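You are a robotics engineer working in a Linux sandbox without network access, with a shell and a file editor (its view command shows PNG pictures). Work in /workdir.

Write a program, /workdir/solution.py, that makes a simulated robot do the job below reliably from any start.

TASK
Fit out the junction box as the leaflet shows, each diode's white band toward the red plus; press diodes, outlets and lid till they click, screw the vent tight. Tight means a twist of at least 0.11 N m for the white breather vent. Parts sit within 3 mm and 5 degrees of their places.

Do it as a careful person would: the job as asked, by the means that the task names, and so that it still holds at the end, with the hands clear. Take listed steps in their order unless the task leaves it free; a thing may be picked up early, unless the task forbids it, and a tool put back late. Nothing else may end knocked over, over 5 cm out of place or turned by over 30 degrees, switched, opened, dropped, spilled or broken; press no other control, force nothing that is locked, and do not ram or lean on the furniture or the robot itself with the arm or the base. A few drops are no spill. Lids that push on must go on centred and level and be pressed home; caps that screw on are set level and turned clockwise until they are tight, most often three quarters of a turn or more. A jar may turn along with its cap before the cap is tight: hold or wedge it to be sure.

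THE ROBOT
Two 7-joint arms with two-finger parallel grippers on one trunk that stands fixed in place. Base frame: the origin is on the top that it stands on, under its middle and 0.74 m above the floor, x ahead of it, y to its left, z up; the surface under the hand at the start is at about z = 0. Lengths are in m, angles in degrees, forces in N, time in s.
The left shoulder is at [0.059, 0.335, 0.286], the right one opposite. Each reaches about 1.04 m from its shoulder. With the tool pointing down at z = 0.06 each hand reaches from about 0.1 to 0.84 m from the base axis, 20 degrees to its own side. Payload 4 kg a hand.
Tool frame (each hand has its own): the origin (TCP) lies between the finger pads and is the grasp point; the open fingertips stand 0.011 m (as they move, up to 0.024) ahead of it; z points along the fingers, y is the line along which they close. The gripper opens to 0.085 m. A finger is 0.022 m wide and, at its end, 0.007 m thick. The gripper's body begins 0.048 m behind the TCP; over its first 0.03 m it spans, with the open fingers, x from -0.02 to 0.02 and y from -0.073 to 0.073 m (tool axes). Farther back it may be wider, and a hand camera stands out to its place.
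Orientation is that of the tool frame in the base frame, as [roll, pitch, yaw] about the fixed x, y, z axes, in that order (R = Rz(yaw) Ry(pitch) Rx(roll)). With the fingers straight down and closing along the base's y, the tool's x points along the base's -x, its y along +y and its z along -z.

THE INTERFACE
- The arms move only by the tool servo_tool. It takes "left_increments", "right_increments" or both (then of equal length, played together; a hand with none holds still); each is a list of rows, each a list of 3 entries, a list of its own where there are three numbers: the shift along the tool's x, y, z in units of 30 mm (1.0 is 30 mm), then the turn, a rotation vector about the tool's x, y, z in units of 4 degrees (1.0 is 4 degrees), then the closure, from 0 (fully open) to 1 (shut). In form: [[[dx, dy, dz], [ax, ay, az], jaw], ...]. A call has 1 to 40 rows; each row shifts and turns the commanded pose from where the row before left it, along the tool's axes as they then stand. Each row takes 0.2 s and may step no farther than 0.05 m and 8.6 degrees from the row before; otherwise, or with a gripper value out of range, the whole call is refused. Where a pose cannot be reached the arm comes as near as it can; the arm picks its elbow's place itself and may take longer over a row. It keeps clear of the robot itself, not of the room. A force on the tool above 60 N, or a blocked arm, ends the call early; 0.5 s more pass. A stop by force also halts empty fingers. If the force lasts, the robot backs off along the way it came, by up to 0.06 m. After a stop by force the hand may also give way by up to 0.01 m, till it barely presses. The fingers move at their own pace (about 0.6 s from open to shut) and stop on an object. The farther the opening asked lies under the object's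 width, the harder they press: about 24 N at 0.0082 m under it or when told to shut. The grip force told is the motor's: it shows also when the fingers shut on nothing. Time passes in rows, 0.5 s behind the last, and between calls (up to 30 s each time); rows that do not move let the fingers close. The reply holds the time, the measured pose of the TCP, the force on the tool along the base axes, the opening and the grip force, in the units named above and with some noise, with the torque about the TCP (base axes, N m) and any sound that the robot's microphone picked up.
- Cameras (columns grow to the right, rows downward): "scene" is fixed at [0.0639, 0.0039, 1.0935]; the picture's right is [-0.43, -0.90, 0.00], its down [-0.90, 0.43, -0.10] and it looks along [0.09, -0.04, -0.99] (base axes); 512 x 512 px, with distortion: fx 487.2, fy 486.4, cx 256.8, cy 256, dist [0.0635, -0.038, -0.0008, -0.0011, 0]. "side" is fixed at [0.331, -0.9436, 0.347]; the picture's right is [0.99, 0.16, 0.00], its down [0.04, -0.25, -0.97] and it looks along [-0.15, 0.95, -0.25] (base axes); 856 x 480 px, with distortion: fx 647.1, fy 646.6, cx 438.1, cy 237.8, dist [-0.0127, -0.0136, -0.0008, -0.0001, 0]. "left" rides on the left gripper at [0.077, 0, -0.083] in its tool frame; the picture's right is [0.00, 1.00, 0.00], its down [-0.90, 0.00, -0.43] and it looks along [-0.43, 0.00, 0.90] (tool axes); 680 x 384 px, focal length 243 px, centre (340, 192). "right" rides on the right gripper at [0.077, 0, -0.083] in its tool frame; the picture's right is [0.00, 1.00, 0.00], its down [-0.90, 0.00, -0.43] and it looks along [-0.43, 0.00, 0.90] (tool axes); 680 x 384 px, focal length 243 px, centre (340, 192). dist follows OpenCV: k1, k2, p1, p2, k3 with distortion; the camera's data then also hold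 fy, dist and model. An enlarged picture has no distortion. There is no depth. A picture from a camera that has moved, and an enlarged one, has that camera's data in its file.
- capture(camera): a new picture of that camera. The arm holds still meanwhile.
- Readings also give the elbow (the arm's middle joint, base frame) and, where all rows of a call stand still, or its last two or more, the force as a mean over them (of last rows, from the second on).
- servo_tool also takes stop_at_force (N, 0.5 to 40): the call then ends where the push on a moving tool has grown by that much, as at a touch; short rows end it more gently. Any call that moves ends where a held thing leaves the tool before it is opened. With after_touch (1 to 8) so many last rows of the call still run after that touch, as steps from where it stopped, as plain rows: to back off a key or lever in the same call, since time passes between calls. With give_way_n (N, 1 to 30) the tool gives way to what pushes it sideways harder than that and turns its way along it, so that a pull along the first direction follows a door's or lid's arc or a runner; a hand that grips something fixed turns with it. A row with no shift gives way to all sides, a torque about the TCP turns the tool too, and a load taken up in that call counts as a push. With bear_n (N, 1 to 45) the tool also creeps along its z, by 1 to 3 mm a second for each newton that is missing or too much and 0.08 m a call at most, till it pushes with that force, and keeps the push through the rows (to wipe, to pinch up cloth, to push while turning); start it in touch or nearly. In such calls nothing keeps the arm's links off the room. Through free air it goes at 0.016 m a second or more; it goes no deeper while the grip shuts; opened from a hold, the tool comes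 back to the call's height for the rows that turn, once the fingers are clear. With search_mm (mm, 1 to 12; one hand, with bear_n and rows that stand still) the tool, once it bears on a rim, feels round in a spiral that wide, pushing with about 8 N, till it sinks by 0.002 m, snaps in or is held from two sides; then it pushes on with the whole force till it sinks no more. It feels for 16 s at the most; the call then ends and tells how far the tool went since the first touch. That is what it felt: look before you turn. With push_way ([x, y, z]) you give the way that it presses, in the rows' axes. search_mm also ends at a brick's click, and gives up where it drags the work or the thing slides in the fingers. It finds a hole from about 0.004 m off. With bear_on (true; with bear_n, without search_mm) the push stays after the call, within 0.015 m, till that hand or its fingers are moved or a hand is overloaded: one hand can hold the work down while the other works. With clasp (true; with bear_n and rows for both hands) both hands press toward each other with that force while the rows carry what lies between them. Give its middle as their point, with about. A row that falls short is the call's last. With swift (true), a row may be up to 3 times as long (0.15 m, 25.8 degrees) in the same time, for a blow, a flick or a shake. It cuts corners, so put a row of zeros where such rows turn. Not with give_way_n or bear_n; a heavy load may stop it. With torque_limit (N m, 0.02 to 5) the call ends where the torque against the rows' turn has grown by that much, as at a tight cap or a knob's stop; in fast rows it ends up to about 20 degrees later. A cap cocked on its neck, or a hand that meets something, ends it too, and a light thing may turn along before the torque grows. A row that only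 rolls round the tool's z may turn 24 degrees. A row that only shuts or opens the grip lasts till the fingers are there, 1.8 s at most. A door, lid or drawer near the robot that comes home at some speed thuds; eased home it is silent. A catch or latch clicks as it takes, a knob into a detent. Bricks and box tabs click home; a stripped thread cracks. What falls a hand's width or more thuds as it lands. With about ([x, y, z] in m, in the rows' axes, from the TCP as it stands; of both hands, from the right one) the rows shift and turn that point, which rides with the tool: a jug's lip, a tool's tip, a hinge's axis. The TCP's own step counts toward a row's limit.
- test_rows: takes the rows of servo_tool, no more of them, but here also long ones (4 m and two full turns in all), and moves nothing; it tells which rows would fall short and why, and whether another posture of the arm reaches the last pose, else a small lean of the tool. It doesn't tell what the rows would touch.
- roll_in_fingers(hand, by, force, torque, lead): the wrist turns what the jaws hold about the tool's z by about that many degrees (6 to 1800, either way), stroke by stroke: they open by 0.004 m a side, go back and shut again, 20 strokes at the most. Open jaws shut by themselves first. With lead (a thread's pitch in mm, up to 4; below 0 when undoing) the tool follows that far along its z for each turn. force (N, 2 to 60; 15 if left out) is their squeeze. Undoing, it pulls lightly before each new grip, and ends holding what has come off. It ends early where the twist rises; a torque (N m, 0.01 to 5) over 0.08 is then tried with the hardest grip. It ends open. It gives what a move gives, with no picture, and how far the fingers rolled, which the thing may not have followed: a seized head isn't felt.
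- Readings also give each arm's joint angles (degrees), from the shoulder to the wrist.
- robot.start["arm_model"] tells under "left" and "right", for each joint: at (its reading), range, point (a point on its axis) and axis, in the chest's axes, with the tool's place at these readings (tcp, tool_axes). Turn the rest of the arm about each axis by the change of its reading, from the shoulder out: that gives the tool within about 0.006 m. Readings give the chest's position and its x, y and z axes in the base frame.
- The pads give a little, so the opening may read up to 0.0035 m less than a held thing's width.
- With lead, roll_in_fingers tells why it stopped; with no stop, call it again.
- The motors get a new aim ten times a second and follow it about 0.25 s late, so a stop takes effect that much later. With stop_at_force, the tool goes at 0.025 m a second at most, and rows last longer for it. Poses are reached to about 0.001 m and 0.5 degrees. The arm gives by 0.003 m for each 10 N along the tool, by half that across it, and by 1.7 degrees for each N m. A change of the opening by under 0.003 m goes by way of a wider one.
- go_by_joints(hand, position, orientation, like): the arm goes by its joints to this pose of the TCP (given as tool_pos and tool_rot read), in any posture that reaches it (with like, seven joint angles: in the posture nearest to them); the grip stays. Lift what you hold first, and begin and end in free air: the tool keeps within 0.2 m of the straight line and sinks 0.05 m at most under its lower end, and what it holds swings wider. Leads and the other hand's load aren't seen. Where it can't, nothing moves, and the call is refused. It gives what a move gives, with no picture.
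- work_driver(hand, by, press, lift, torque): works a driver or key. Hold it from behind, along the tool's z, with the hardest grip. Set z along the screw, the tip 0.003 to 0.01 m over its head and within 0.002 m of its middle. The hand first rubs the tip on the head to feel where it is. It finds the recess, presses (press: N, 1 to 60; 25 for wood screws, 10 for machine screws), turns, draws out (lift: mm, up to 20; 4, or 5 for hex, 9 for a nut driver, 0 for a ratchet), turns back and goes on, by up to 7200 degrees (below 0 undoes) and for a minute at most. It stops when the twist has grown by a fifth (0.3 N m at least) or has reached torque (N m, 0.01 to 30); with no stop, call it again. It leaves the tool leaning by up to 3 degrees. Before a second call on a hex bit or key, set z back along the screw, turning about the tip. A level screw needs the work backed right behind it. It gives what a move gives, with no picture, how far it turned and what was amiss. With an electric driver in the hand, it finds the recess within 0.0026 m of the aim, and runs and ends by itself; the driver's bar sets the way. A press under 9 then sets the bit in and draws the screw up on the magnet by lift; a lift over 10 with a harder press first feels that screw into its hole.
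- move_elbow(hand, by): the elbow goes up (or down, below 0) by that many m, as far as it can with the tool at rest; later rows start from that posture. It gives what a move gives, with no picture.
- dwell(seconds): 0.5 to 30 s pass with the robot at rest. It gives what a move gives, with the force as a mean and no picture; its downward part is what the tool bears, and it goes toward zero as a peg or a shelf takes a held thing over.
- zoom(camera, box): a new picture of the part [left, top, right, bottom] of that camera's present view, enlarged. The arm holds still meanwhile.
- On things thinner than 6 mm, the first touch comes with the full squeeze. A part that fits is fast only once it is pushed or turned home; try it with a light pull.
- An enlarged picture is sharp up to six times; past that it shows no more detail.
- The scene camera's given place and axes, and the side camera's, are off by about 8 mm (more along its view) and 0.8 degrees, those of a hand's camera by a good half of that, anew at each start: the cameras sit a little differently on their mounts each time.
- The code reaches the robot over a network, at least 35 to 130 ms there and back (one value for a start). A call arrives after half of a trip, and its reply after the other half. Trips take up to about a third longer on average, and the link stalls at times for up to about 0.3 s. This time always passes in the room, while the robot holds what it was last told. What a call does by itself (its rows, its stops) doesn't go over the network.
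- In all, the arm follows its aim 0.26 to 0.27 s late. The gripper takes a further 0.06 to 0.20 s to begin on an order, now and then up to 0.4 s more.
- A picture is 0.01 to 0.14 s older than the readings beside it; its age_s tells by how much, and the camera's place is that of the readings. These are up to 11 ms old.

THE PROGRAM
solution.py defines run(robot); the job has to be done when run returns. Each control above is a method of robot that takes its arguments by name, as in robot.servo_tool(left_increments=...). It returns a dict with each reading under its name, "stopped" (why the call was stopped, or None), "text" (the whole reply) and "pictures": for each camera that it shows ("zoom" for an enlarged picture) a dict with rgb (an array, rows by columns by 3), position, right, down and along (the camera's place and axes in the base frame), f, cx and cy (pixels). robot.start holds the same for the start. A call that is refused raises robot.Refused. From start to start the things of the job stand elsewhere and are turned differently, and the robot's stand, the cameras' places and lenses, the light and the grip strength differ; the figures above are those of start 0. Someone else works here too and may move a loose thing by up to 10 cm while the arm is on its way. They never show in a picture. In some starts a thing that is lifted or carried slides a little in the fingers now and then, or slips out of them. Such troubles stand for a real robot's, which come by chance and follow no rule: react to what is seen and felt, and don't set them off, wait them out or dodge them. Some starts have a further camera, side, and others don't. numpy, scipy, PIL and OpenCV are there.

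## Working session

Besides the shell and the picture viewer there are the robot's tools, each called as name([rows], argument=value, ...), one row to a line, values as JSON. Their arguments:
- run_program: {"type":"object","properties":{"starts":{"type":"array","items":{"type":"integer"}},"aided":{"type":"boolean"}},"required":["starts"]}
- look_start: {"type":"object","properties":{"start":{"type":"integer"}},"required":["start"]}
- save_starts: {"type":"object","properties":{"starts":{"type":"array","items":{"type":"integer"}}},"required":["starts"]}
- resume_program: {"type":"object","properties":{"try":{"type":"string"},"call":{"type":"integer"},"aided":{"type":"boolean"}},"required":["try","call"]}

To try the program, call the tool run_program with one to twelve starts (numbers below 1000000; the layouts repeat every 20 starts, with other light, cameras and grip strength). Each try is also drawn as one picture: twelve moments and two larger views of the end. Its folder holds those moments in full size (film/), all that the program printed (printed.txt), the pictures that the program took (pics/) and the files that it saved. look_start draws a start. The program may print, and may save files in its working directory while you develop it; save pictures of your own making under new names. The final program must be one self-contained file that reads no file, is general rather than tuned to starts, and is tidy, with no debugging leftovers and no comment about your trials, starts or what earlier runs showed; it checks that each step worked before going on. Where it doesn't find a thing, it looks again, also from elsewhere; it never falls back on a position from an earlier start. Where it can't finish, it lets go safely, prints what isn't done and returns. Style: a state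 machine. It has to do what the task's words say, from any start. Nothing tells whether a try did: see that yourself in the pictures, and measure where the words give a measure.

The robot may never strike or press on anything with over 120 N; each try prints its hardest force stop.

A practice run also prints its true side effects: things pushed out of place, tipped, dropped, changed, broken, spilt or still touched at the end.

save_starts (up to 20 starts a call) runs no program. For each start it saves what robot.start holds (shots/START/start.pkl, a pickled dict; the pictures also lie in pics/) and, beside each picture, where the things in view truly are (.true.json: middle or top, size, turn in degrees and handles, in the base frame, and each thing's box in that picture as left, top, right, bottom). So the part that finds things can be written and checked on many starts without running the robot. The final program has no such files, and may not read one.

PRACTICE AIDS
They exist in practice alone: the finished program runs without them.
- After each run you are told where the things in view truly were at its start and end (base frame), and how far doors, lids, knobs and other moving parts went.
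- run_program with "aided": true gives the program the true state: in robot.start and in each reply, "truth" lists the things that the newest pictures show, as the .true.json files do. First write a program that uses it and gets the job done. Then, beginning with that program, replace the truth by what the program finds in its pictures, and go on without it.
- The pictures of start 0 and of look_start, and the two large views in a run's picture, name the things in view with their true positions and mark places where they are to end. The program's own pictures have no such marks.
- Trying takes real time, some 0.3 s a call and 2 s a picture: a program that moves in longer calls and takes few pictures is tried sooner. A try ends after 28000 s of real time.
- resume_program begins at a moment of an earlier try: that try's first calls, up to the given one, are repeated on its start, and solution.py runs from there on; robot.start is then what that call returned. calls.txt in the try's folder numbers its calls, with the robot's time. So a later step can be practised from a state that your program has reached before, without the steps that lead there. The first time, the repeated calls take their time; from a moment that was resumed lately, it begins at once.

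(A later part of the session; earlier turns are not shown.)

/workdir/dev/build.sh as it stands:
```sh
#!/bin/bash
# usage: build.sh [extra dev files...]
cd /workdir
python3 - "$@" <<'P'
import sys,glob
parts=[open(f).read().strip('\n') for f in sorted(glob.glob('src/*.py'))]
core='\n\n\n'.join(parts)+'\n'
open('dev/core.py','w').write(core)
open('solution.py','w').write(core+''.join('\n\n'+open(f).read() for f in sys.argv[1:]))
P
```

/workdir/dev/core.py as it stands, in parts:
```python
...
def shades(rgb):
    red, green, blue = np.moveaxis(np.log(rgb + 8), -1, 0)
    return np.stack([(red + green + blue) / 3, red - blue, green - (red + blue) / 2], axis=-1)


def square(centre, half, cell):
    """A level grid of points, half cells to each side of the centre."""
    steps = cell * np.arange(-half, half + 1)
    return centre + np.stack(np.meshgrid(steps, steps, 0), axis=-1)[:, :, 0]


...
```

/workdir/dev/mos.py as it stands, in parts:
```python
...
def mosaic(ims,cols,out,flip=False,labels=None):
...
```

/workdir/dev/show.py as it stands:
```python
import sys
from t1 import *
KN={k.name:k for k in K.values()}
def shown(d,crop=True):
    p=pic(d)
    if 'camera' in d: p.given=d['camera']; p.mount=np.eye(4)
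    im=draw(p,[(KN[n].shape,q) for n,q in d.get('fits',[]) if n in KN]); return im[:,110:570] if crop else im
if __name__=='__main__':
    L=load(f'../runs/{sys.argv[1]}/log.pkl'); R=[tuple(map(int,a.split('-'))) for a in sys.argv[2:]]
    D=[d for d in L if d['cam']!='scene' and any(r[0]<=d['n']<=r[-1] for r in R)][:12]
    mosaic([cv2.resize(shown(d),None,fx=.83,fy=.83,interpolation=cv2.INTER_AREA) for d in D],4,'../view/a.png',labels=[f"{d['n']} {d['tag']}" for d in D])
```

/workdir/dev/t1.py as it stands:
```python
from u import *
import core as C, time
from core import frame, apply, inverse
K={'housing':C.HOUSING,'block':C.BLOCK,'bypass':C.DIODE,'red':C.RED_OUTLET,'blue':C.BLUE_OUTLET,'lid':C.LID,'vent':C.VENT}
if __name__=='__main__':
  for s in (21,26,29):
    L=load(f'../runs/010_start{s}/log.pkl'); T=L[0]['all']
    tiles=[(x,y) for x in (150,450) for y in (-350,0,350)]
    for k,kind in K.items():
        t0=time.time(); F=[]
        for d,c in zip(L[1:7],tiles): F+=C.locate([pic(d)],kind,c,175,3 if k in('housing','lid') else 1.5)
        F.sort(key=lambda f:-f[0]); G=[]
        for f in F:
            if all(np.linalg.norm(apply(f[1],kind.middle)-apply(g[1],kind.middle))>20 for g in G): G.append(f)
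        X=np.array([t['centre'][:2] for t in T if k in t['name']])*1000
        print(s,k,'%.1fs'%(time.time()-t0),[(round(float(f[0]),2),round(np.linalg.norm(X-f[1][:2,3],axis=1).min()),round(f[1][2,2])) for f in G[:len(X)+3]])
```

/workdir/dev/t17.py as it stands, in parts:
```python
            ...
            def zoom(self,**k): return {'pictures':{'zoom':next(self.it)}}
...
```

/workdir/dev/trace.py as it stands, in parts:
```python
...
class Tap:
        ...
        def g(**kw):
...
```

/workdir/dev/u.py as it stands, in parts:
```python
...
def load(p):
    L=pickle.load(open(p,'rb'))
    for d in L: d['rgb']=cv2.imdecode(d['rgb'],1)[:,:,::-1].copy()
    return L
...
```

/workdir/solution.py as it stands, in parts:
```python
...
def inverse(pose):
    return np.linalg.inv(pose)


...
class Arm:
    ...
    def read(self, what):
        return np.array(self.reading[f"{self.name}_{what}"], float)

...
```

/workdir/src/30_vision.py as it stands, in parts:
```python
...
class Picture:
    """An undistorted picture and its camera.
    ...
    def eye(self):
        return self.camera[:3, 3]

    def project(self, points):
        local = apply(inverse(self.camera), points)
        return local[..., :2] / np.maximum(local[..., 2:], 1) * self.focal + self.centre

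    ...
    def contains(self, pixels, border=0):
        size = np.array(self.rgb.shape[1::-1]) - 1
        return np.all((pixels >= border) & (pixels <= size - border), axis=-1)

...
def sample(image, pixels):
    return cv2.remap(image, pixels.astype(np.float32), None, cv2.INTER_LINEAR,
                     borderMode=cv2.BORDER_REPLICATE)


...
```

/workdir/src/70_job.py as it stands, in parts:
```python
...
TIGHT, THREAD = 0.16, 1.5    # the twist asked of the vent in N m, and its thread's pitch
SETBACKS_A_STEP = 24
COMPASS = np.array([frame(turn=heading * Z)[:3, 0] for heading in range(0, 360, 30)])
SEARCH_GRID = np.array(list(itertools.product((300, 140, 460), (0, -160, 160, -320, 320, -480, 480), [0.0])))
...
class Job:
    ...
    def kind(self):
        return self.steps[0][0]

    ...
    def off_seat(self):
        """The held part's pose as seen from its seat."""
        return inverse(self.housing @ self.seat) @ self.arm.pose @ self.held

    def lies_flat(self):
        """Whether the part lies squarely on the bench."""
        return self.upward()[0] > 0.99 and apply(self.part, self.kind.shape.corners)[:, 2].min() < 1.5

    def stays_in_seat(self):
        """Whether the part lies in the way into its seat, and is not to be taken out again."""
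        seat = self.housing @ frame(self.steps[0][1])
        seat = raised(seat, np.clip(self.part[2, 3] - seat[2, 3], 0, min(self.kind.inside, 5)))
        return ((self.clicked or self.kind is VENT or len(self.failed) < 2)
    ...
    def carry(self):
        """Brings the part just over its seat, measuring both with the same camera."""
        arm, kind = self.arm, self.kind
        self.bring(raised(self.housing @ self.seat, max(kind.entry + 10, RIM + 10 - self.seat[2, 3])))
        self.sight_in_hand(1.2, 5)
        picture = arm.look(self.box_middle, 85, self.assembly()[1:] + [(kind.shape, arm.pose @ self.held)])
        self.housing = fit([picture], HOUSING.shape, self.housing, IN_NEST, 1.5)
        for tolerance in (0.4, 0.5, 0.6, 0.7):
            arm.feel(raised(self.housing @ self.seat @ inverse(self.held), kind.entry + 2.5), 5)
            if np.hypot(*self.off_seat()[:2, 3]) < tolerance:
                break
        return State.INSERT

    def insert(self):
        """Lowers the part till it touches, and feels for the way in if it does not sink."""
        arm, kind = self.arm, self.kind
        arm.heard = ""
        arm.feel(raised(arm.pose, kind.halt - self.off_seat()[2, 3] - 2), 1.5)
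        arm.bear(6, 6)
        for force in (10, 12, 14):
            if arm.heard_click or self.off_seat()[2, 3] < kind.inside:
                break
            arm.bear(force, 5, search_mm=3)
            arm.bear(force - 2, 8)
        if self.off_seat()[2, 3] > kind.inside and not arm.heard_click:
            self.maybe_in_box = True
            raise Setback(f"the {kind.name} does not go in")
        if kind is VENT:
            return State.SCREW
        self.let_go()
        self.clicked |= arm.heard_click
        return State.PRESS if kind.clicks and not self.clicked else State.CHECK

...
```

```bash
cd /workdir; cat dev/ed.py; cat > /tmp/e.py <<'P'
p='/workdir/src/70_job.py'
s=open(p).read()
def rep(a,b):
    global s
    assert s.count(a)==1,(s.count(a),a)
    s=s.replace(a,b)
rep('''        return inverse(self.housing @ self.seat) @ self.arm.pose @ self.held
''','''        return inverse(self.housing @ self.seat) @ self.arm.pose @ self.held

    def centred(self, tolerance):
        """Whether the held part is that nearly straight over its seat."""
        return np.hypot(*self.off_seat()[:2, 3]) < tolerance

    def has_entered(self):
        """Whether the held part has found the way into its seat."""
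        return self.arm.heard_click or (self.centred(ASTRAY) and self.off_seat()[2, 3] < self.kind.inside)
''')
rep('''            if np.hypot(*self.off_seat()[:2, 3]) < tolerance:
                break
''','''            if self.centred(tolerance):
                break
''')
rep('''            if arm.heard_click or self.off_seat()[2, 3] < kind.inside:
                break
''','''            if self.has_entered() or not self.centred(ASTRAY):
                break
''')
rep('''        if self.off_seat()[2, 3] > kind.inside and not arm.heard_click:
''','''        if not self.has_entered():
''')
rep('''SETBACKS_A_STEP = 24
''','''ASTRAY = 5.0                 # a part this far beside its seat has missed the way in
SETBACKS_A_STEP = 24
''')
open(p,'w').write(s)
P
python3 /tmp/e.py && dev/build.sh && python3 -m pyflakes solution.py; python3 -c "import solution"; awk 'length>120' solution.py; wc -l solution.py; grep -nE "open\(|pickle|imwrite|savez|truth" solution.py; rm -rf __pycache__
```

```text
def sub(f,a,b,n=1):
    f='/workdir/src/'+f if '/' not in f else f
    s=open(f).read(); assert s.count(a)>=1,(f,a); open(f,'w').write(s.replace(a,b) if n==0 else s.replace(a,b,n))
def block(f,a,b,new):
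    f='/workdir/src/'+f if '/' not in f else f
    s=open(f).read(); i=s.index(a); j=s.index(b,i) if b else len(s); open(f,'w').write(s[:i]+new+s[j:])
1943 solution.py
python3.13: No module named pyflakes
```

run_program(starts=[80,81,82,83,84,85,86,87,88,89], aided=false)

```text
start 80: the program ran to its end; ended at 688 s after 401 calls; force stops 0; side effects: none; picture: runs/026_start80/film.png
truly, at the start (base frame, m): brass terminal block middle [0.181, -0.068, 0.005], turned 87.0 degrees; brass terminal block middle [0.493, 0.075, 0.005], turned 7.0 degrees; brass terminal block middle [0.157, 0.243, 0.005], turned 107.0 degrees; brass terminal block middle [0.498, -0.159, 0.005], turned -107.0 degrees; bypass diode middle [0.259, 0.055, 0.01], turned 89.0 degrees; bypass diode middle [0.512, -0.009, 0.01], turned 124.0 degrees; bypass diode middle [0.278, 0.215, 0.01], turned 79.0 degrees; red cable outlet middle [0.338, -0.26, 0.01], turned 92.0 degrees; blue cable outlet middle [0.08, -0.208, 0.01], turned 92.0 degrees; finned lid middle [0.456, -0.283, 0.011], turned 102.0 degrees; white breather vent middle [0.284, -0.109, 0.01], turned -91.0 degrees; junction box leaflet middle [0.637, -0.08, 0.133], turned -90.0 degrees; junction box housing middle [0.378, -0.08, 0.021], turned -90.0 degrees; diode board middle [0.408, 0.11, 0.006], turned -90.0 degrees; scrap tray middle [0.428, 0.33, 0.015], turned -90.0 degrees; worn wheel middle [0.288, 0.34, 0.013], turned -90.0 degrees
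truly, at the end (base frame, m): brass terminal block middle [0.384, -0.04, 0.015], turned -89.0 degrees; brass terminal block middle [0.385, -0.118, 0.015], turned 91.0 degrees; brass terminal block middle [0.384, -0.092, 0.015], turned 91.0 degrees; brass terminal block middle [0.384, -0.066, 0.015], turned -89.0 degrees; bypass diode middle [0.384, -0.079, 0.023], turned -89.0 degrees; bypass diode middle [0.384, -0.105, 0.023], turned -89.0 degrees; bypass diode middle [0.384, -0.053, 0.023], turned -89.0 degrees; red cable outlet middle [0.328, -0.041, 0.026], turned -89.0 degrees; blue cable outlet middle [0.329, -0.119, 0.026], turned -89.0 degrees; finned lid middle [0.378, -0.08, 0.042], turned 91.0 degrees; white breather vent middle [0.378, -0.08, 0.056], turned -178.0 degrees; roller parts board middle [0.368, 0.62, 0.01], turned -90.0 degrees; untidy teal t-shirt middle [0.316, -0.79, 0.008], its own corners (two of the hem, then the upper outer ends) [[0.125, -0.697, 0.002], [0.233, -0.61, 0.002], [0.131, -0.799, 0.008], [0.118, -0.723, 0.001]], the middle of its top edge [0.453, -0.603, 0.011], 33% lying open; new wheel middle [0.428, 0.62, 0.021], turned -90.0 degrees; worn wheel middle [0.288, 0.34, 0.013], turned -90.0 degrees
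pick: the terminal block is not where it should be
All parts are fitted.

start 81: the program ran to its end; ended at 711 s after 405 calls; force stops 0; side effects: none; picture: runs/026_start81/film.png
truly, at the start (base frame, m): brass terminal block middle [0.383, 0.277, 0.005], turned -33.0 degrees; brass terminal block middle [0.185, 0.014, 0.005], turned -70.0 degrees; brass terminal block middle [0.174, 0.244, 0.005], turned -41.0 degrees; brass terminal block middle [0.436, 0.041, 0.005], turned 92.0 degrees; bypass diode middle [0.232, 0.115, 0.01], turned 67.0 degrees; bypass diode middle [0.449, 0.126, 0.01], turned -67.0 degrees; bypass diode middle [0.189, 0.175, 0.01], turned 118.0 degrees; red cable outlet middle [0.215, -0.353, 0.01], turned -149.0 degrees; blue cable outlet middle [0.049, -0.143, 0.01], turned -157.0 degrees; finned lid middle [0.387, -0.333, 0.011], turned 74.0 degrees; white breather vent middle [0.351, -0.171, 0.01], turned -54.0 degrees; junction box housing middle [0.328, -0.03, 0.021], turned -90.0 degrees; junction box leaflet middle [0.587, -0.03, 0.133], turned -90.0 degrees; diode board middle [0.358, 0.16, 0.006], turned -90.0 degrees; scrap tray middle [0.378, 0.38, 0.015], turned -90.0 degrees; roller leaflet middle [0.586, 0.53, 0.133], turned -90.0 degrees
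truly, at the end (base frame, m): brass terminal block middle [0.334, -0.069, 0.015], turned -89.0 degrees; brass terminal block middle [0.334, 0.009, 0.015], turned 91.0 degrees; brass terminal block middle [0.334, -0.043, 0.015], turned -90.0 degrees; brass terminal block middle [0.334, -0.017, 0.015], turned 90.0 degrees; bypass diode middle [0.334, -0.004, 0.023], turned -89.0 degrees; bypass diode middle [0.334, -0.056, 0.023], turned -89.0 degrees; bypass diode middle [0.334, -0.03, 0.023], turned -89.0 degrees; red cable outlet middle [0.278, 0.009, 0.026], turned -89.0 degrees; blue cable outlet middle [0.279, -0.069, 0.026], turned -89.0 degrees; finned lid middle [0.328, -0.03, 0.042], turned -89.0 degrees; white breather vent middle [0.328, -0.03, 0.056], turned -40.0 degrees; untidy teal t-shirt middle [0.266, -0.74, 0.008], its own corners (two of the hem, then the upper outer ends) [[0.075, -0.647, 0.002], [0.183, -0.56, 0.002], [0.081, -0.749, 0.008], [0.068, -0.673, 0.001]], the middle of its top edge [0.403, -0.553, 0.011], 33% lying open; roller parts board middle [0.318, 0.67, 0.01], turned -90.0 degrees; new wheel middle [0.378, 0.67, 0.021], turned -90.0 degrees; worn wheel middle [0.238, 0.39, 0.013], turned -90.0 degrees; scrap tray middle [0.378, 0.38, 0.015], turned -90.0 degrees
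pick: the terminal block is not where it should be
All parts are fitted.

start 82: the program ran to its end; ended at 916 s after 512 calls; force stops 0; side effects: none; picture: runs/026_start82/film.png
truly, at the start (base frame, m): brass terminal block middle [0.229, 0.0, 0.005], turned -74.0 degrees; brass terminal block middle [0.463, 0.224, 0.005], turned 14.0 degrees; brass terminal block middle [0.214, -0.107, 0.005], turned 49.0 degrees; brass terminal block middle [0.493, 0.103, 0.005], turned 153.0 degrees; bypass diode middle [0.485, 0.172, 0.01], turned -122.0 degrees; bypass diode middle [0.312, 0.143, 0.01], turned 5.0 degrees; bypass diode middle [0.106, -0.056, 0.01], turned 122.0 degrees; red cable outlet middle [0.266, -0.406, 0.01], turned 129.0 degrees; blue cable outlet middle [0.23, -0.249, 0.01], turned -87.0 degrees; finned lid middle [0.402, -0.34, 0.011], turned -86.0 degrees; white breather vent middle [0.321, 0.255, 0.01], turned 20.0 degrees; diode board middle [0.408, 0.11, 0.006], turned -90.0 degrees; scrap tray middle [0.428, 0.33, 0.015], turned -90.0 degrees; worn wheel middle [0.288, 0.34, 0.013], turned -90.0 degrees; junction box leaflet middle [0.637, -0.08, 0.133], turned -90.0 degrees; junction box housing middle [0.378, -0.08, 0.021], turned -90.0 degrees
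truly, at the end (base frame, m): brass terminal block middle [0.384, -0.067, 0.015], turned -89.0 degrees; brass terminal block middle [0.384, -0.041, 0.015], turned -89.0 degrees; brass terminal block middle [0.385, -0.119, 0.015], turned -89.0 degrees; brass terminal block middle [0.384, -0.093, 0.015], turned 91.0 degrees; bypass diode middle [0.384, -0.107, 0.023], turned -89.0 degrees; bypass diode middle [0.384, -0.08, 0.023], turned -89.0 degrees; red cable outlet middle [0.328, -0.041, 0.026], turned -89.0 degrees; blue cable outlet middle [0.329, -0.119, 0.026], turned -89.0 degrees; finned lid middle [0.378, -0.08, 0.042], turned -89.0 degrees; white breather vent middle [0.378, -0.08, 0.056], turned 148.0 degrees; untidy teal t-shirt middle [0.316, -0.79, 0.008], its own corners (two of the hem, then the upper outer ends) [[0.125, -0.697, 0.002], [0.232, -0.61, 0.002], [0.13, -0.799, 0.008], [0.117, -0.723, 0.001]], the middle of its top edge [0.453, -0.603, 0.011], 33% lying open; roller parts board middle [0.368, 0.62, 0.01], turned -90.0 degrees; new wheel middle [0.428, 0.62, 0.021], turned -90.0 degrees; worn wheel middle [0.288, 0.34, 0.013], turned -90.0 degrees
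carry: stopped in row 15 (right hand): the held thing left the tool; the commanded pose is now the measured one
All parts are fitted.

start 83: the program ran to its end; ended at 705 s after 414 calls; force stops 0; side effects: none; picture: runs/026_start83/film.png
truly, at the start (base frame, m): brass terminal block middle [0.244, 0.177, 0.005], turned 73.0 degrees; brass terminal block middle [0.241, 0.113, 0.005], turned -174.0 degrees; brass terminal block middle [0.489, -0.058, 0.005], turned 57.0 degrees; brass terminal block middle [0.129, -0.03, 0.005], turned -117.0 degrees; bypass diode middle [0.291, 0.076, 0.01], turned -93.0 degrees; bypass diode middle [0.346, -0.181, 0.01], turned 17.0 degrees; bypass diode middle [0.481, -0.124, 0.01], turned -74.0 degrees; red cable outlet middle [0.25, -0.092, 0.01], turned 26.0 degrees; blue cable outlet middle [0.22, -0.237, 0.01], turned 174.0 degrees; finned lid middle [0.418, -0.304, 0.011], turned -86.0 degrees; white breather vent middle [0.269, 0.013, 0.01], turned -50.0 degrees; junction box leaflet middle [0.637, -0.08, 0.133], turned -90.0 degrees; diode board middle [0.408, 0.11, 0.006], turned -90.0 degrees; junction box housing middle [0.378, -0.08, 0.021], turned -90.0 degrees; scrap tray middle [0.428, 0.33, 0.015], turned -90.0 degrees; worn wheel middle [0.288, 0.34, 0.013], turned -90.0 degrees
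truly, at the end (base frame, m): brass terminal block middle [0.384, -0.066, 0.015], turned 91.0 degrees; brass terminal block middle [0.384, -0.092, 0.015], turned 91.0 degrees; brass terminal block middle [0.385, -0.118, 0.015], turned 91.0 degrees; brass terminal block middle [0.384, -0.04, 0.015], turned -89.0 degrees; bypass diode middle [0.384, -0.053, 0.023], turned -89.0 degrees; bypass diode middle [0.384, -0.105, 0.023], turned -89.0 degrees; bypass diode middle [0.384, -0.079, 0.023], turned -89.0 degrees; red cable outlet middle [0.328, -0.041, 0.026], turned -89.0 degrees; blue cable outlet middle [0.329, -0.119, 0.026], turned -89.0 degrees; finned lid middle [0.378, -0.08, 0.042], turned -90.0 degrees; white breather vent middle [0.378, -0.08, 0.056], turned -62.0 degrees; roller parts board middle [0.368, 0.62, 0.01], turned -90.0 degrees; untidy teal t-shirt middle [0.316, -0.79, 0.008], its own corners (two of the hem, then the upper outer ends) [[0.125, -0.697, 0.002], [0.233, -0.61, 0.002], [0.131, -0.799, 0.008], [0.118, -0.723, 0.001]], the middle of its top edge [0.453, -0.603, 0.011], 33% lying open; new wheel middle [0.428, 0.62, 0.021], turned -90.0 degrees; worn wheel middle [0.288, 0.34, 0.013], turned -90.0 degrees
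pick: the terminal block is not where it should be
All parts are fitted.

start 84: the program ran to its end; ended at 905 s after 530 calls; force stops 0; side effects: none; picture: runs/026_start84/film.png
truly, at the start (base frame, m): brass terminal block middle [0.134, 0.093, 0.005], turned -19.0 degrees; brass terminal block middle [0.254, 0.086, 0.005], turned -44.0 degrees; brass terminal block middle [0.105, 0.02, 0.005], turned 102.0 degrees; brass terminal block middle [0.233, -0.077, 0.005], turned 85.0 degrees; bypass diode middle [0.484, 0.01, 0.01], turned -129.0 degrees; bypass diode middle [0.211, -0.007, 0.01], turned 63.0 degrees; bypass diode middle [0.274, 0.264, 0.01], turned -105.0 degrees; red cable outlet middle [0.273, -0.244, 0.01], turned -15.0 degrees; blue cable outlet middle [0.151, -0.186, 0.01], turned 45.0 degrees; finned lid middle [0.427, -0.349, 0.011], turned 89.0 degrees; white breather vent middle [0.202, 0.257, 0.01], turned 19.0 degrees; junction box housing middle [0.378, -0.08, 0.021], turned -90.0 degrees; scrap tray middle [0.428, 0.33, 0.015], turned -90.0 degrees; junction box leaflet middle [0.616, -0.057, 0.133], turned -89.0 degrees; diode board middle [0.408, 0.11, 0.006], turned -90.0 degrees; roller leaflet middle [0.637, 0.48, 0.133], turned -90.0 degrees
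truly, at the end (base frame, m): brass terminal block middle [0.384, -0.067, 0.015], turned -89.0 degrees; brass terminal block middle [0.384, -0.093, 0.015], turned -89.0 degrees; brass terminal block middle [0.384, -0.041, 0.015], turned 91.0 degrees; brass terminal block middle [0.384, -0.119, 0.015], turned -90.0 degrees; bypass diode middle [0.384, -0.106, 0.023], turned -89.0 degrees; bypass diode middle [0.384, -0.08, 0.023], turned -89.0 degrees; bypass diode middle [0.384, -0.054, 0.023], turned -89.0 degrees; red cable outlet middle [0.328, -0.042, 0.026], turned -89.0 degrees; blue cable outlet middle [0.329, -0.12, 0.026], turned -90.0 degrees; finned lid middle [0.378, -0.08, 0.042], turned -89.0 degrees; white breather vent middle [0.378, -0.08, 0.056], turned -78.0 degrees; roller parts board middle [0.368, 0.62, 0.01], turned -90.0 degrees; untidy teal t-shirt middle [0.316, -0.79, 0.008], its own corners (two of the hem, then the upper outer ends) [[0.125, -0.697, 0.002], [0.232, -0.61, 0.002], [0.13, -0.799, 0.008], [0.117, -0.723, 0.001]], the middle of its top edge [0.453, -0.603, 0.011], 33% lying open; new wheel middle [0.428, 0.62, 0.021], turned -90.0 degrees; worn wheel middle [0.288, 0.34, 0.013], turned -90.0 degrees
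carry: stopped in row 9 (right hand): the held thing left the tool; the commanded pose is now the measured one
All parts are fitted.

start 85: the program ran to its end; ended at 743 s after 445 calls; force stops 0; side effects: none; picture: runs/026_start85/film.png
truly, at the start (base frame, m): brass terminal block middle [0.273, 0.002, 0.005], turned -155.0 degrees; brass terminal block middle [0.255, -0.151, 0.005], turned -45.0 degrees; brass terminal block middle [0.132, 0.013, 0.005], turned -92.0 degrees; brass terminal block middle [0.227, 0.096, 0.005], turned 48.0 degrees; bypass diode middle [0.457, 0.011, 0.01], turned 83.0 degrees; bypass diode middle [0.202, -0.09, 0.01], turned -154.0 degrees; bypass diode middle [0.29, 0.155, 0.01], turned 36.0 degrees; red cable outlet middle [0.381, -0.386, 0.01], turned -96.0 degrees; blue cable outlet middle [0.158, -0.168, 0.01], turned 52.0 degrees; finned lid middle [0.36, -0.248, 0.011], turned -178.0 degrees; white breather vent middle [0.105, 0.146, 0.01], turned 129.0 degrees; scrap tray middle [0.428, 0.33, 0.015], turned -90.0 degrees; diode board middle [0.408, 0.11, 0.006], turned -90.0 degrees; roller leaflet middle [0.637, 0.48, 0.133], turned -90.0 degrees; junction box leaflet middle [0.605, -0.063, 0.133], turned -97.0 degrees; worn wheel middle [0.288, 0.34, 0.013], turned -90.0 degrees
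truly, at the end (base frame, m): brass terminal block middle [0.384, -0.067, 0.015], turned 90.0 degrees; brass terminal block middle [0.384, -0.093, 0.015], turned -89.0 degrees; brass terminal block middle [0.384, -0.041, 0.015], turned -90.0 degrees; brass terminal block middle [0.385, -0.119, 0.015], turned -89.0 degrees; bypass diode middle [0.384, -0.106, 0.023], turned -89.0 degrees; bypass diode middle [0.384, -0.08, 0.023], turned -89.0 degrees; bypass diode middle [0.384, -0.054, 0.023], turned -89.0 degrees; red cable outlet middle [0.328, -0.041, 0.026], turned -89.0 degrees; blue cable outlet middle [0.329, -0.119, 0.026], turned -89.0 degrees; finned lid middle [0.378, -0.08, 0.042], turned -89.0 degrees; white breather vent middle [0.378, -0.08, 0.056], turned 24.0 degrees; roller parts board middle [0.368, 0.62, 0.01], turned -90.0 degrees; untidy teal t-shirt middle [0.316, -0.79, 0.008], its own corners (two of the hem, then the upper outer ends) [[0.125, -0.697, 0.002], [0.232, -0.61, 0.002], [0.13, -0.799, 0.008], [0.117, -0.723, 0.001]], the middle of its top edge [0.453, -0.603, 0.011], 33% lying open; new wheel middle [0.428, 0.62, 0.021], turned -90.0 degrees; worn wheel middle [0.288, 0.34, 0.013], turned -90.0 degrees
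All parts are fitted.

start 86: the program ran to its end; ended at 866 s after 478 calls; force stops 0; side effects: none; picture: runs/026_start86/film.png
truly, at the start (base frame, m): brass terminal block middle [0.19, 0.206, 0.005], turned 33.0 degrees; brass terminal block middle [0.269, -0.043, 0.005], turned 66.0 degrees; brass terminal block middle [0.303, 0.23, 0.005], turned 88.0 degrees; brass terminal block middle [0.311, 0.341, 0.005], turned 30.0 degrees; bypass diode middle [0.234, 0.304, 0.01], turned 15.0 degrees; bypass diode middle [0.477, 0.068, 0.01], turned -67.0 degrees; bypass diode middle [0.174, 0.125, 0.01], turned -152.0 degrees; red cable outlet middle [0.502, -0.048, 0.01], turned 176.0 degrees; blue cable outlet middle [0.206, -0.244, 0.01], turned -28.0 degrees; finned lid middle [0.345, -0.242, 0.011], turned 37.0 degrees; white breather vent middle [0.306, -0.128, 0.01], turned -136.0 degrees; junction box housing middle [0.378, 0.02, 0.021], turned -90.0 degrees; junction box leaflet middle [0.637, 0.02, 0.133], turned -90.0 degrees; roller leaflet middle [0.636, 0.58, 0.133], turned -90.0 degrees; scrap tray middle [0.428, 0.43, 0.015], turned -90.0 degrees; worn wheel middle [0.288, 0.44, 0.013], turned -90.0 degrees
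truly, at the end (base frame, m): brass terminal block middle [0.384, -0.018, 0.015], turned -89.0 degrees; brass terminal block middle [0.384, 0.034, 0.015], turned 91.0 degrees; brass terminal block middle [0.384, 0.008, 0.015], turned 91.0 degrees; brass terminal block middle [0.384, 0.06, 0.015], turned -89.0 degrees; bypass diode middle [0.384, 0.047, 0.023], turned -89.0 degrees; bypass diode middle [0.384, -0.005, 0.023], turned -89.0 degrees; bypass diode middle [0.384, 0.021, 0.023], turned -89.0 degrees; red cable outlet middle [0.328, 0.059, 0.026], turned -89.0 degrees; blue cable outlet middle [0.329, -0.019, 0.026], turned -89.0 degrees; finned lid middle [0.378, 0.02, 0.042], turned -89.0 degrees; white breather vent middle [0.378, 0.02, 0.056], turned -87.0 degrees; untidy teal t-shirt middle [0.316, -0.69, 0.008], its own corners (two of the hem, then the upper outer ends) [[0.125, -0.597, 0.002], [0.233, -0.51, 0.002], [0.131, -0.699, 0.008], [0.118, -0.623, 0.001]], the middle of its top edge [0.453, -0.503, 0.011], 33% lying open; roller parts board middle [0.368, 0.72, 0.01], turned -90.0 degrees; worn wheel middle [0.288, 0.44, 0.013], turned -90.0 degrees; new wheel middle [0.428, 0.72, 0.021], turned -90.0 degrees; scrap tray middle [0.428, 0.43, 0.015], turned -90.0 degrees
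carry: stopped in row 12 (left hand): the held thing left the tool; the commanded pose is now the measured one
screw: the vent is not tight: it has come off its thread and is still held
All parts are fitted.

start 87: the program ran to its end; ended at 668 s after 386 calls; force stops 0; side effects: none; picture: runs/026_start87/film.png
truly, at the start (base frame, m): brass terminal block middle [0.28, 0.25, 0.005], turned -16.0 degrees; brass terminal block middle [0.269, -0.013, 0.005], turned -51.0 degrees; brass terminal block middle [0.246, -0.076, 0.005], turned -157.0 degrees; brass terminal block middle [0.277, -0.336, 0.005], turned 29.0 degrees; bypass diode middle [0.503, -0.085, 0.01], turned -82.0 degrees; bypass diode middle [0.139, 0.214, 0.01], turned 103.0 degrees; bypass diode middle [0.265, 0.108, 0.01], turned 144.0 degrees; red cable outlet middle [0.093, -0.031, 0.01], turned -160.0 degrees; blue cable outlet middle [0.363, -0.227, 0.01], turned -96.0 degrees; finned lid middle [0.376, -0.387, 0.011], turned 81.0 degrees; white breather vent middle [0.498, 0.077, 0.01], turned -45.0 degrees; diode board middle [0.408, 0.11, 0.006], turned -90.0 degrees; scrap tray middle [0.428, 0.33, 0.015], turned -90.0 degrees; junction box leaflet middle [0.637, -0.08, 0.133], turned -90.0 degrees; junction box housing middle [0.378, -0.08, 0.021], turned -90.0 degrees; worn wheel middle [0.288, 0.34, 0.013], turned -90.0 degrees
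truly, at the end (base frame, m): brass terminal block middle [0.384, -0.041, 0.015], turned -90.0 degrees; brass terminal block middle [0.384, -0.093, 0.015], turned -90.0 degrees; brass terminal block middle [0.385, -0.119, 0.015], turned 91.0 degrees; brass terminal block middle [0.384, -0.067, 0.015], turned 91.0 degrees; bypass diode middle [0.384, -0.054, 0.023], turned -89.0 degrees; bypass diode middle [0.384, -0.105, 0.023], turned -89.0 degrees; bypass diode middle [0.384, -0.079, 0.023], turned -89.0 degrees; red cable outlet middle [0.328, -0.041, 0.026], turned -89.0 degrees; blue cable outlet middle [0.329, -0.119, 0.026], turned -89.0 degrees; finned lid middle [0.378, -0.08, 0.042], turned 91.0 degrees; white breather vent middle [0.378, -0.08, 0.056], turned -63.0 degrees; untidy teal t-shirt middle [0.316, -0.79, 0.008], its own corners (two of the hem, then the upper outer ends) [[0.125, -0.697, 0.002], [0.232, -0.61, 0.002], [0.13, -0.799, 0.008], [0.117, -0.723, 0.001]], the middle of its top edge [0.453, -0.603, 0.011], 33% lying open; roller parts board middle [0.368, 0.62, 0.01], turned -90.0 degrees; new wheel middle [0.428, 0.62, 0.021], turned -90.0 degrees; worn wheel middle [0.288, 0.34, 0.013], turned -90.0 degrees
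All parts are fitted.

start 88: the program ran to its end; ended at 690 s after 407 calls; force stops 0; side effects: none; picture: runs/026_start88/film.png
truly, at the start (base frame, m): brass terminal block middle [0.278, 0.233, 0.005], turned -17.0 degrees; brass terminal block middle [0.315, 0.157, 0.005], turned 164.0 degrees; brass terminal block middle [0.42, 0.325, 0.005], turned -60.0 degrees; brass terminal block middle [0.3, 0.343, 0.005], turned 72.0 degrees; bypass diode middle [0.364, -0.122, 0.01], turned -79.0 degrees; bypass diode middle [0.496, 0.078, 0.01], turned 31.0 degrees; bypass diode middle [0.3, 0.057, 0.01], turned 63.0 degrees; red cable outlet middle [0.197, -0.141, 0.01], turned -67.0 degrees; blue cable outlet middle [0.113, -0.188, 0.01], turned -174.0 degrees; finned lid middle [0.377, -0.236, 0.011], turned 37.0 degrees; white breather vent middle [0.239, 0.181, 0.01], turned -88.0 degrees; scrap tray middle [0.428, 0.43, 0.015], turned -90.0 degrees; diode board middle [0.408, 0.21, 0.006], turned -90.0 degrees; junction box leaflet middle [0.632, 0.031, 0.133], turned -89.0 degrees; junction box housing middle [0.378, 0.02, 0.021], turned -90.0 degrees; worn wheel middle [0.288, 0.44, 0.013], turned -90.0 degrees
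truly, at the end (base frame, m): brass terminal block middle [0.384, 0.007, 0.015], turned -89.0 degrees; brass terminal block middle [0.384, -0.019, 0.015], turned 91.0 degrees; brass terminal block middle [0.384, 0.059, 0.015], turned 91.0 degrees; brass terminal block middle [0.384, 0.033, 0.015], turned -89.0 degrees; bypass diode middle [0.384, 0.046, 0.023], turned -89.0 degrees; bypass diode middle [0.384, 0.02, 0.023], turned -89.0 degrees; bypass diode middle [0.384, -0.006, 0.023], turned -89.0 degrees; red cable outlet middle [0.328, 0.059, 0.026], turned -89.0 degrees; blue cable outlet middle [0.329, -0.019, 0.026], turned -90.0 degrees; finned lid middle [0.378, 0.02, 0.042], turned 91.0 degrees; white breather vent middle [0.378, 0.02, 0.056], turned -104.0 degrees; untidy teal t-shirt middle [0.316, -0.69, 0.008], its own corners (two of the hem, then the upper outer ends) [[0.125, -0.597, 0.002], [0.233, -0.51, 0.002], [0.131, -0.699, 0.008], [0.118, -0.623, 0.001]], the middle of its top edge [0.453, -0.503, 0.011], 33% lying open; roller parts board middle [0.368, 0.72, 0.01], turned -90.0 degrees; worn wheel middle [0.288, 0.44, 0.013], turned -90.0 degrees; new wheel middle [0.428, 0.72, 0.021], turned -90.0 degrees; scrap tray middle [0.428, 0.43, 0.015], turned -90.0 degrees
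All parts are fitted.

start 89: the program ran to its end; ended at 1089 s after 599 calls; force stops 0; side effects: none; picture: runs/026_start89/film.png
truly, at the start (base frame, m): brass terminal block middle [0.228, -0.078, 0.005], turned 37.0 degrees; brass terminal block middle [0.151, 0.169, 0.005], turned -7.0 degrees; brass terminal block middle [0.187, 0.028, 0.005], turned 69.0 degrees; brass terminal block middle [0.212, 0.238, 0.005], turned -108.0 degrees; bypass diode middle [0.083, 0.18, 0.01], turned 53.0 degrees; bypass diode middle [0.429, -0.03, 0.01], turned 104.0 degrees; bypass diode middle [0.379, 0.274, 0.007], turned -138.0 degrees; red cable outlet middle [0.253, 0.123, 0.01], turned 73.0 degrees; blue cable outlet middle [0.092, -0.233, 0.01], turned 93.0 degrees; finned lid middle [0.3, -0.211, 0.011], turned 172.0 degrees; white breather vent middle [0.446, -0.088, 0.01], turned -141.0 degrees; junction box leaflet middle [0.587, -0.03, 0.133], turned -90.0 degrees; junction box housing middle [0.328, -0.03, 0.021], turned -90.0 degrees; diode board middle [0.369, 0.187, 0.006], turned -89.0 degrees; scrap tray middle [0.378, 0.38, 0.015], turned -90.0 degrees; worn wheel middle [0.238, 0.39, 0.013], turned -90.0 degrees
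truly, at the end (base frame, m): brass terminal block middle [0.334, -0.043, 0.015], turned -89.0 degrees; brass terminal block middle [0.334, 0.009, 0.015], turned -90.0 degrees; brass terminal block middle [0.335, -0.069, 0.015], turned -89.0 degrees; brass terminal block middle [0.334, -0.017, 0.015], turned -89.0 degrees; bypass diode middle [0.334, -0.004, 0.023], turned -89.0 degrees; bypass diode middle [0.334, -0.029, 0.023], turned -89.0 degrees; bypass diode middle [0.334, -0.055, 0.023], turned -89.0 degrees; red cable outlet middle [0.278, 0.009, 0.026], turned -89.0 degrees; blue cable outlet middle [0.279, -0.069, 0.026], turned -89.0 degrees; finned lid middle [0.328, -0.03, 0.042], turned 91.0 degrees; white breather vent middle [0.328, -0.03, 0.056], turned -139.0 degrees; untidy teal t-shirt middle [0.266, -0.74, 0.008], its own corners (two of the hem, then the upper outer ends) [[0.075, -0.647, 0.002], [0.182, -0.56, 0.002], [0.08, -0.749, 0.008], [0.067, -0.673, 0.001]], the middle of its top edge [0.403, -0.553, 0.011], 33% lying open; roller parts board middle [0.318, 0.67, 0.01], turned -90.0 degrees; new wheel middle [0.378, 0.67, 0.021], turned -90.0 degrees; worn wheel middle [0.238, 0.39, 0.013], turned -90.0 degrees; scrap tray middle [0.378, 0.38, 0.015], turned -90.0 degrees
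insert: the terminal block does not go in
pick: the diode is not where it should be
All parts are fitted.
```

```bash
cd /workdir/dev; cp ../solution.py safe_026.py; cat inner.py; ls ../runs/026_start82 ../runs/026_start82/pics | head -30; tail -40 ../runs/026_start86/calls.txt | cut -c1-260
```

```text
"""of each run, the late picture that best shows the whole row, laid flat"""
import sys,glob,json,cv2,numpy as np
from show import mosaic, C
import pickle
ims=[];lab=[]
for r in sorted(sum((glob.glob(f'../runs/{a}*') for a in sys.argv[1:]),[])):
    n=int(r.split('start')[1])
    h=[v['housing'][:3,3]/1000 for g in sorted(glob.glob('../runs/0*/snaps.pkl')) if int(g.split('start')[1].split('/')[0])%20==n%20 for v in list(pickle.load(open(g,'rb')).values())[-1:]][-1]
    c=np.r_[h[0]*1000,h[1]*1000,26.]; G=C.square(c,150,0.5).transpose(1,0,2)[::-1,::-1][40:-40]; opts=[]
    for f in sorted(glob.glob(r+'/pics/*_zoom.png'),key=lambda f:-int(f.split('/')[-1].split('_')[0])):
        d=json.load(open(f[:-3]+'json')); d=d.get('camera',d) if isinstance(d.get('camera'),dict) else d
        if d['position'][2]>0.6 or np.linalg.norm(np.array(d['position'][:2])*1000-c[:2])>200: continue
        d['rgb']=cv2.imread(f)[:,:,::-1]; p=C.Picture(d,np.eye(4)); px=p.project(G)
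        im=C.sample(p.rgb,np.ascontiguousarray(px))*p.contains(px)[...,None]; s=C.shades(im)[50:150,50:250]
        br=((s[...,1]>0.35)&(s[...,2]>0.08)).mean()
        if br>0.05: opts.append((br,f,im))
        if len(opts)==7: break
    br,f,im=max(opts,key=lambda o:o[0]); ims.append(np.ascontiguousarray(im[:,:,::-1].astype(np.uint8))); lab.append(str(n))
mosaic(ims,5,'../view/a.png',labels=lab)
../runs/026_start82:
calls.txt
film
film.png
pics
printed.txt
solution.py

../runs/026_start82/pics:
000_left.json
000_left.png
000_right.json
000_right.png
000_scene.json
000_scene.png
000_side.json
000_side.png
009_zoom.json
009_zoom.png
010_zoom.json
010_zoom.png
011_zoom.json
011_zoom.png
012_zoom.json
012_zoom.png
013_zoom.json
013_zoom.png
014_zoom.json
014_zoom.png
015_zoom.json
439 692.4 s zoom
440 692.5 s zoom
441 694.0 s servo_tool
442 695.2 s servo_tool
443 697.0 s servo_tool
444 706.8 s servo_tool
445 709.0 s servo_tool
446 715.8 s servo_tool
447 718.0 s servo_tool
448 725.9 s servo_tool
449 728.1 s servo_tool
450 788.9 s roll_in_fingers
451 812.2 s roll_in_fingers
452 813.4 s servo_tool
453 814.8 s servo_tool
454 815.9 s servo_tool
455 816.2 s test_rows
456 818.6 s servo_tool
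457 818.7 s zoom
458 818.8 s test_rows
459 820.6 s servo_tool
460 820.7 s zoom
461 832.6 s test_rows
462 834.6 s servo_tool
463 834.7 s zoom
464 837.0 s servo_tool
465 837.1 s zoom
466 839.0 s servo_tool
467 839.1 s zoom
468 840.5 s servo_tool
469 841.7 s servo_tool
470 843.5 s servo_tool
471 855.0 s roll_in_fingers
472 856.4 s servo_tool
473 857.8 s servo_tool
474 857.9 s zoom
475 859.0 s servo_tool
476 859.1 s test_rows
477 865.0 s servo_tool
478 865.8 s move_elbow
```

```bash
cd /workdir/dev; python3 - <<'P'
s=open('inner.py').read()
s=s.replace("if br>0.05: opts.append((br,f,im))\n        if len(opts)==7: break","if br>0.05 and p.contains(px)[50:150,40:260].all(): opts.append((br,f,im))\n        if len(opts)==2: break")
open('inner.py','w').write(s)
P
OMP_NUM_THREADS=1 python3 inner.py 026
```

```text
(no output)
```

View /workdir/view/a.png

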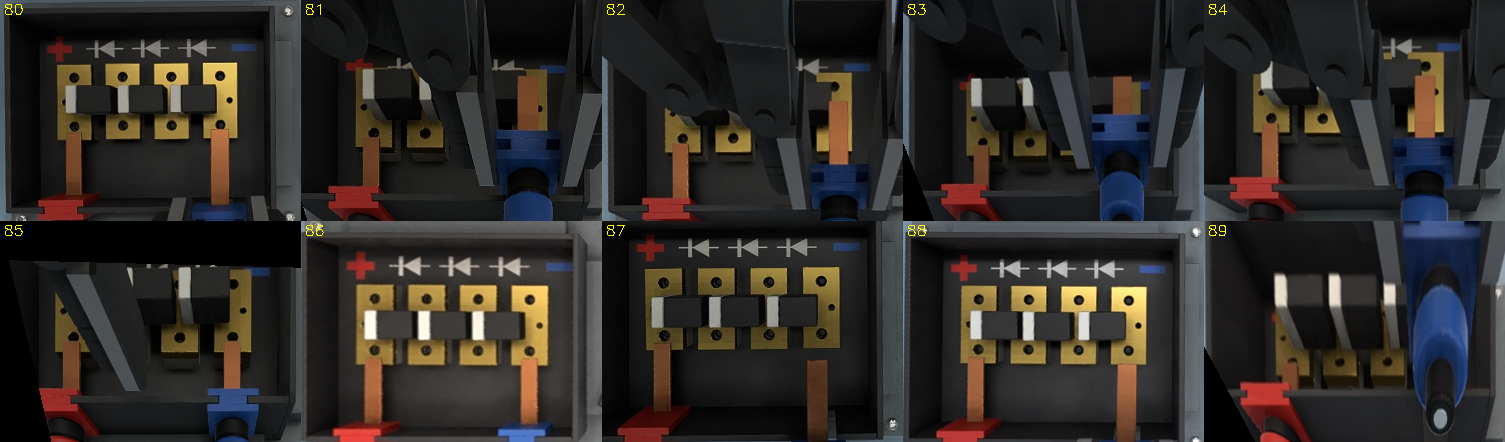

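```bash
cd /workdir/dev; cat > inner2.py <<'P'
"""of each run, the last N pictures that show the row, laid flat"""
import sys,glob,json,cv2,numpy as np
from show import mosaic, C
import pickle
ims=[];lab=[];N=int(sys.argv[1])
for r in sorted(sum((glob.glob(f'../runs/{a}*') for a in sys.argv[2:]),[])):
    n=int(r.split('start')[1])
    h=[v['housing'][:3,3]/1000 for g in sorted(glob.glob('../runs/0*/snaps.pkl')) if int(g.split('start')[1].split('/')[0])%20==n%20 for v in list(pickle.load(open(g,'rb')).values())[-1:]][-1]
    c=np.r_[h[0]*1000,h[1]*1000,32.]; G=C.square(c,150,0.5).transpose(1,0,2)[::-1,::-1][40:-40]; opts=[]
    for f in sorted(glob.glob(r+'/pics/*_zoom.png'),key=lambda f:-int(f.split('/')[-1].split('_')[0])):
        d=json.load(open(f[:-3]+'json')); d=d.get('camera',d) if isinstance(d.get('camera'),dict) else d
        if d['position'][2]>0.6 or np.linalg.norm(np.array(d['position'][:2])*1000-c[:2])>330: continue
        d['rgb']=cv2.imread(f)[:,:,::-1]; p=C.Picture(d,np.eye(4)); px=p.project(G)
        im=C.sample(p.rgb,np.ascontiguousarray(px))*p.contains(px)[...,None]; g=im.min(axis=2)
        # white at the three bands, dark at the three bodies
        row=110-12; band=[g[row-6:row+6,int(150-2*(y+9))-2:int(150-2*(y+9))+3].mean() for y in (26,0,-26)]
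        body=[g[row-6:row+6,int(150-2*(y-2))-4:int(150-2*(y-2))+5].mean() for y in (26,0,-26)]
        opts.append((min(band)-max(body)+20*p.contains(px).mean(),f,im))
    for br,f,im in sorted(opts,key=lambda o:-o[0])[:N]:
        ims.append(np.ascontiguousarray(im[:,:,::-1].astype(np.uint8))); lab.append(f"{n} #{f.split('/')[-1][:3]}")
mosaic(ims,5,'../view/a.png',labels=lab)
P
OMP_NUM_THREADS=1 python3 inner2.py 1 026
```

```text
(no output)
```

View /workdir/view/a.png

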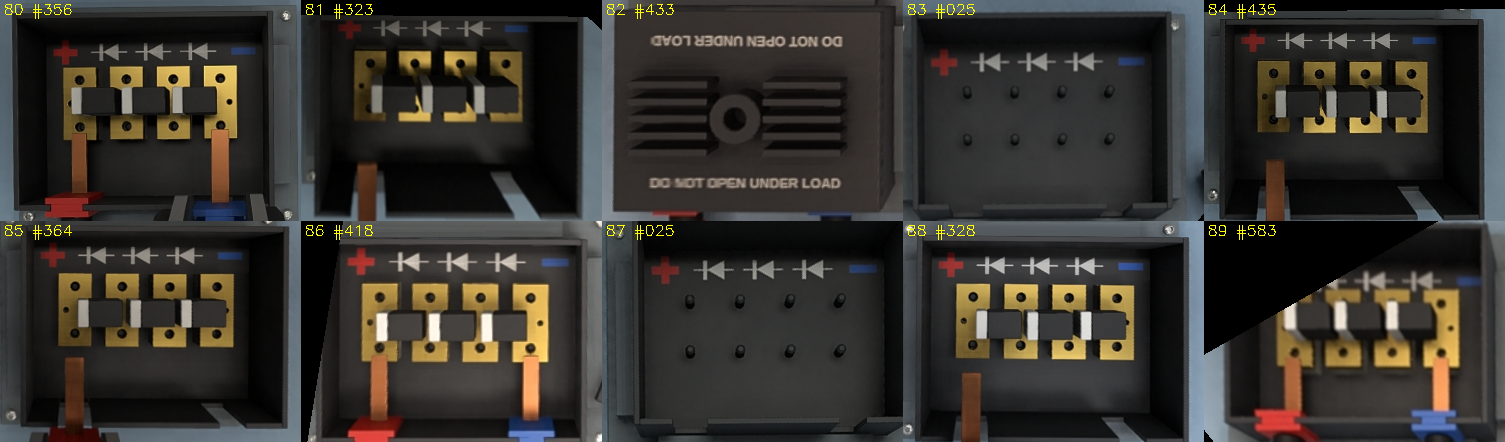

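```bash
cd /workdir/dev; python3 - <<'P'
s=open('inner2.py').read()
i=s.index("        # white"); j=s.index("    for br,f,im")
s=s[:i]+"""        sh=C.shades(im)[50:150,50:250]; br=((sh[...,1]>0.35)&(sh[...,2]>0.08)).mean()
        if br>0.03 and p.contains(px)[60:140,50:250].mean()>0.8: opts.append((-len(opts),f,im))
        if len(opts)==N: break
"""+s[j:]
open('inner2.py','w').write(s)
P
OMP_NUM_THREADS=1 python3 inner2.py 10 026_start82 026_start83
```

```text
(no output)
```

View /workdir/view/a.png

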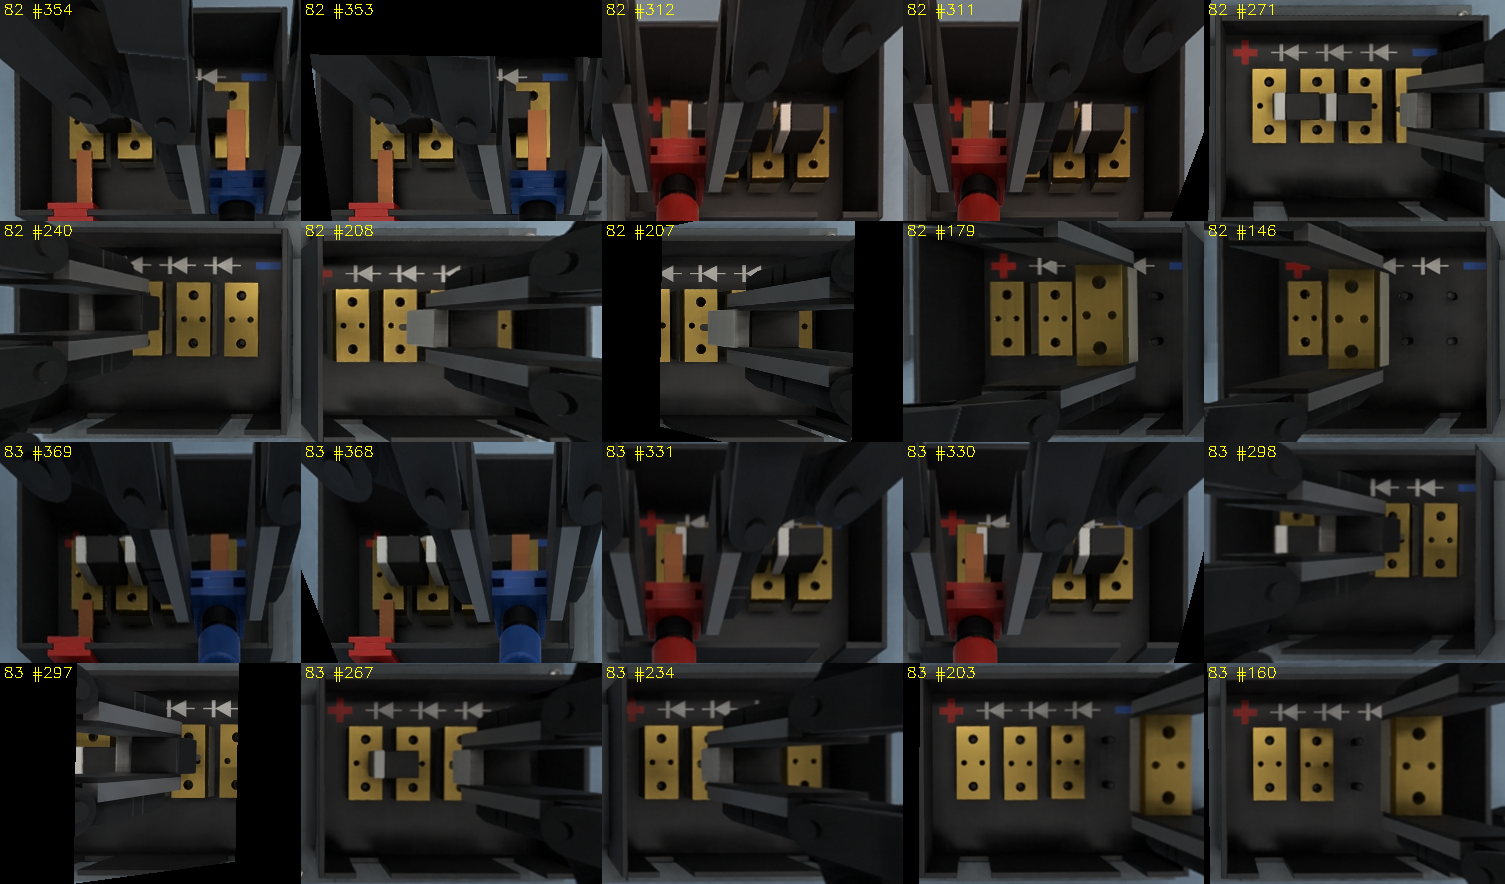

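```bash
cd /workdir; cat > solution.py <<'P'
import numpy as np
def run(robot):
    r = robot.start
    hand = min(("left", "right"), key=lambda h: r[h + "_tool_pos"][2])
    def show(r):
        print("----", r["stopped"]); print("\n".join(l for l in r["text"].split("\n") if not l.startswith(("chest", "left" if hand == "right" else "right")) and "joint" not in l and "elbow" not in l))
    show(r)
    robot.zoom(camera=hand, box=[230, 150, 450, 274])
    for _ in range(3):
        r = robot.roll_in_fingers(hand=hand, by=900, force=15, torque=0.16, lead=1.5)
        show(r)
        robot.zoom(camera=hand, box=[230, 150, 450, 274])
P
```

```text
(no output)
```

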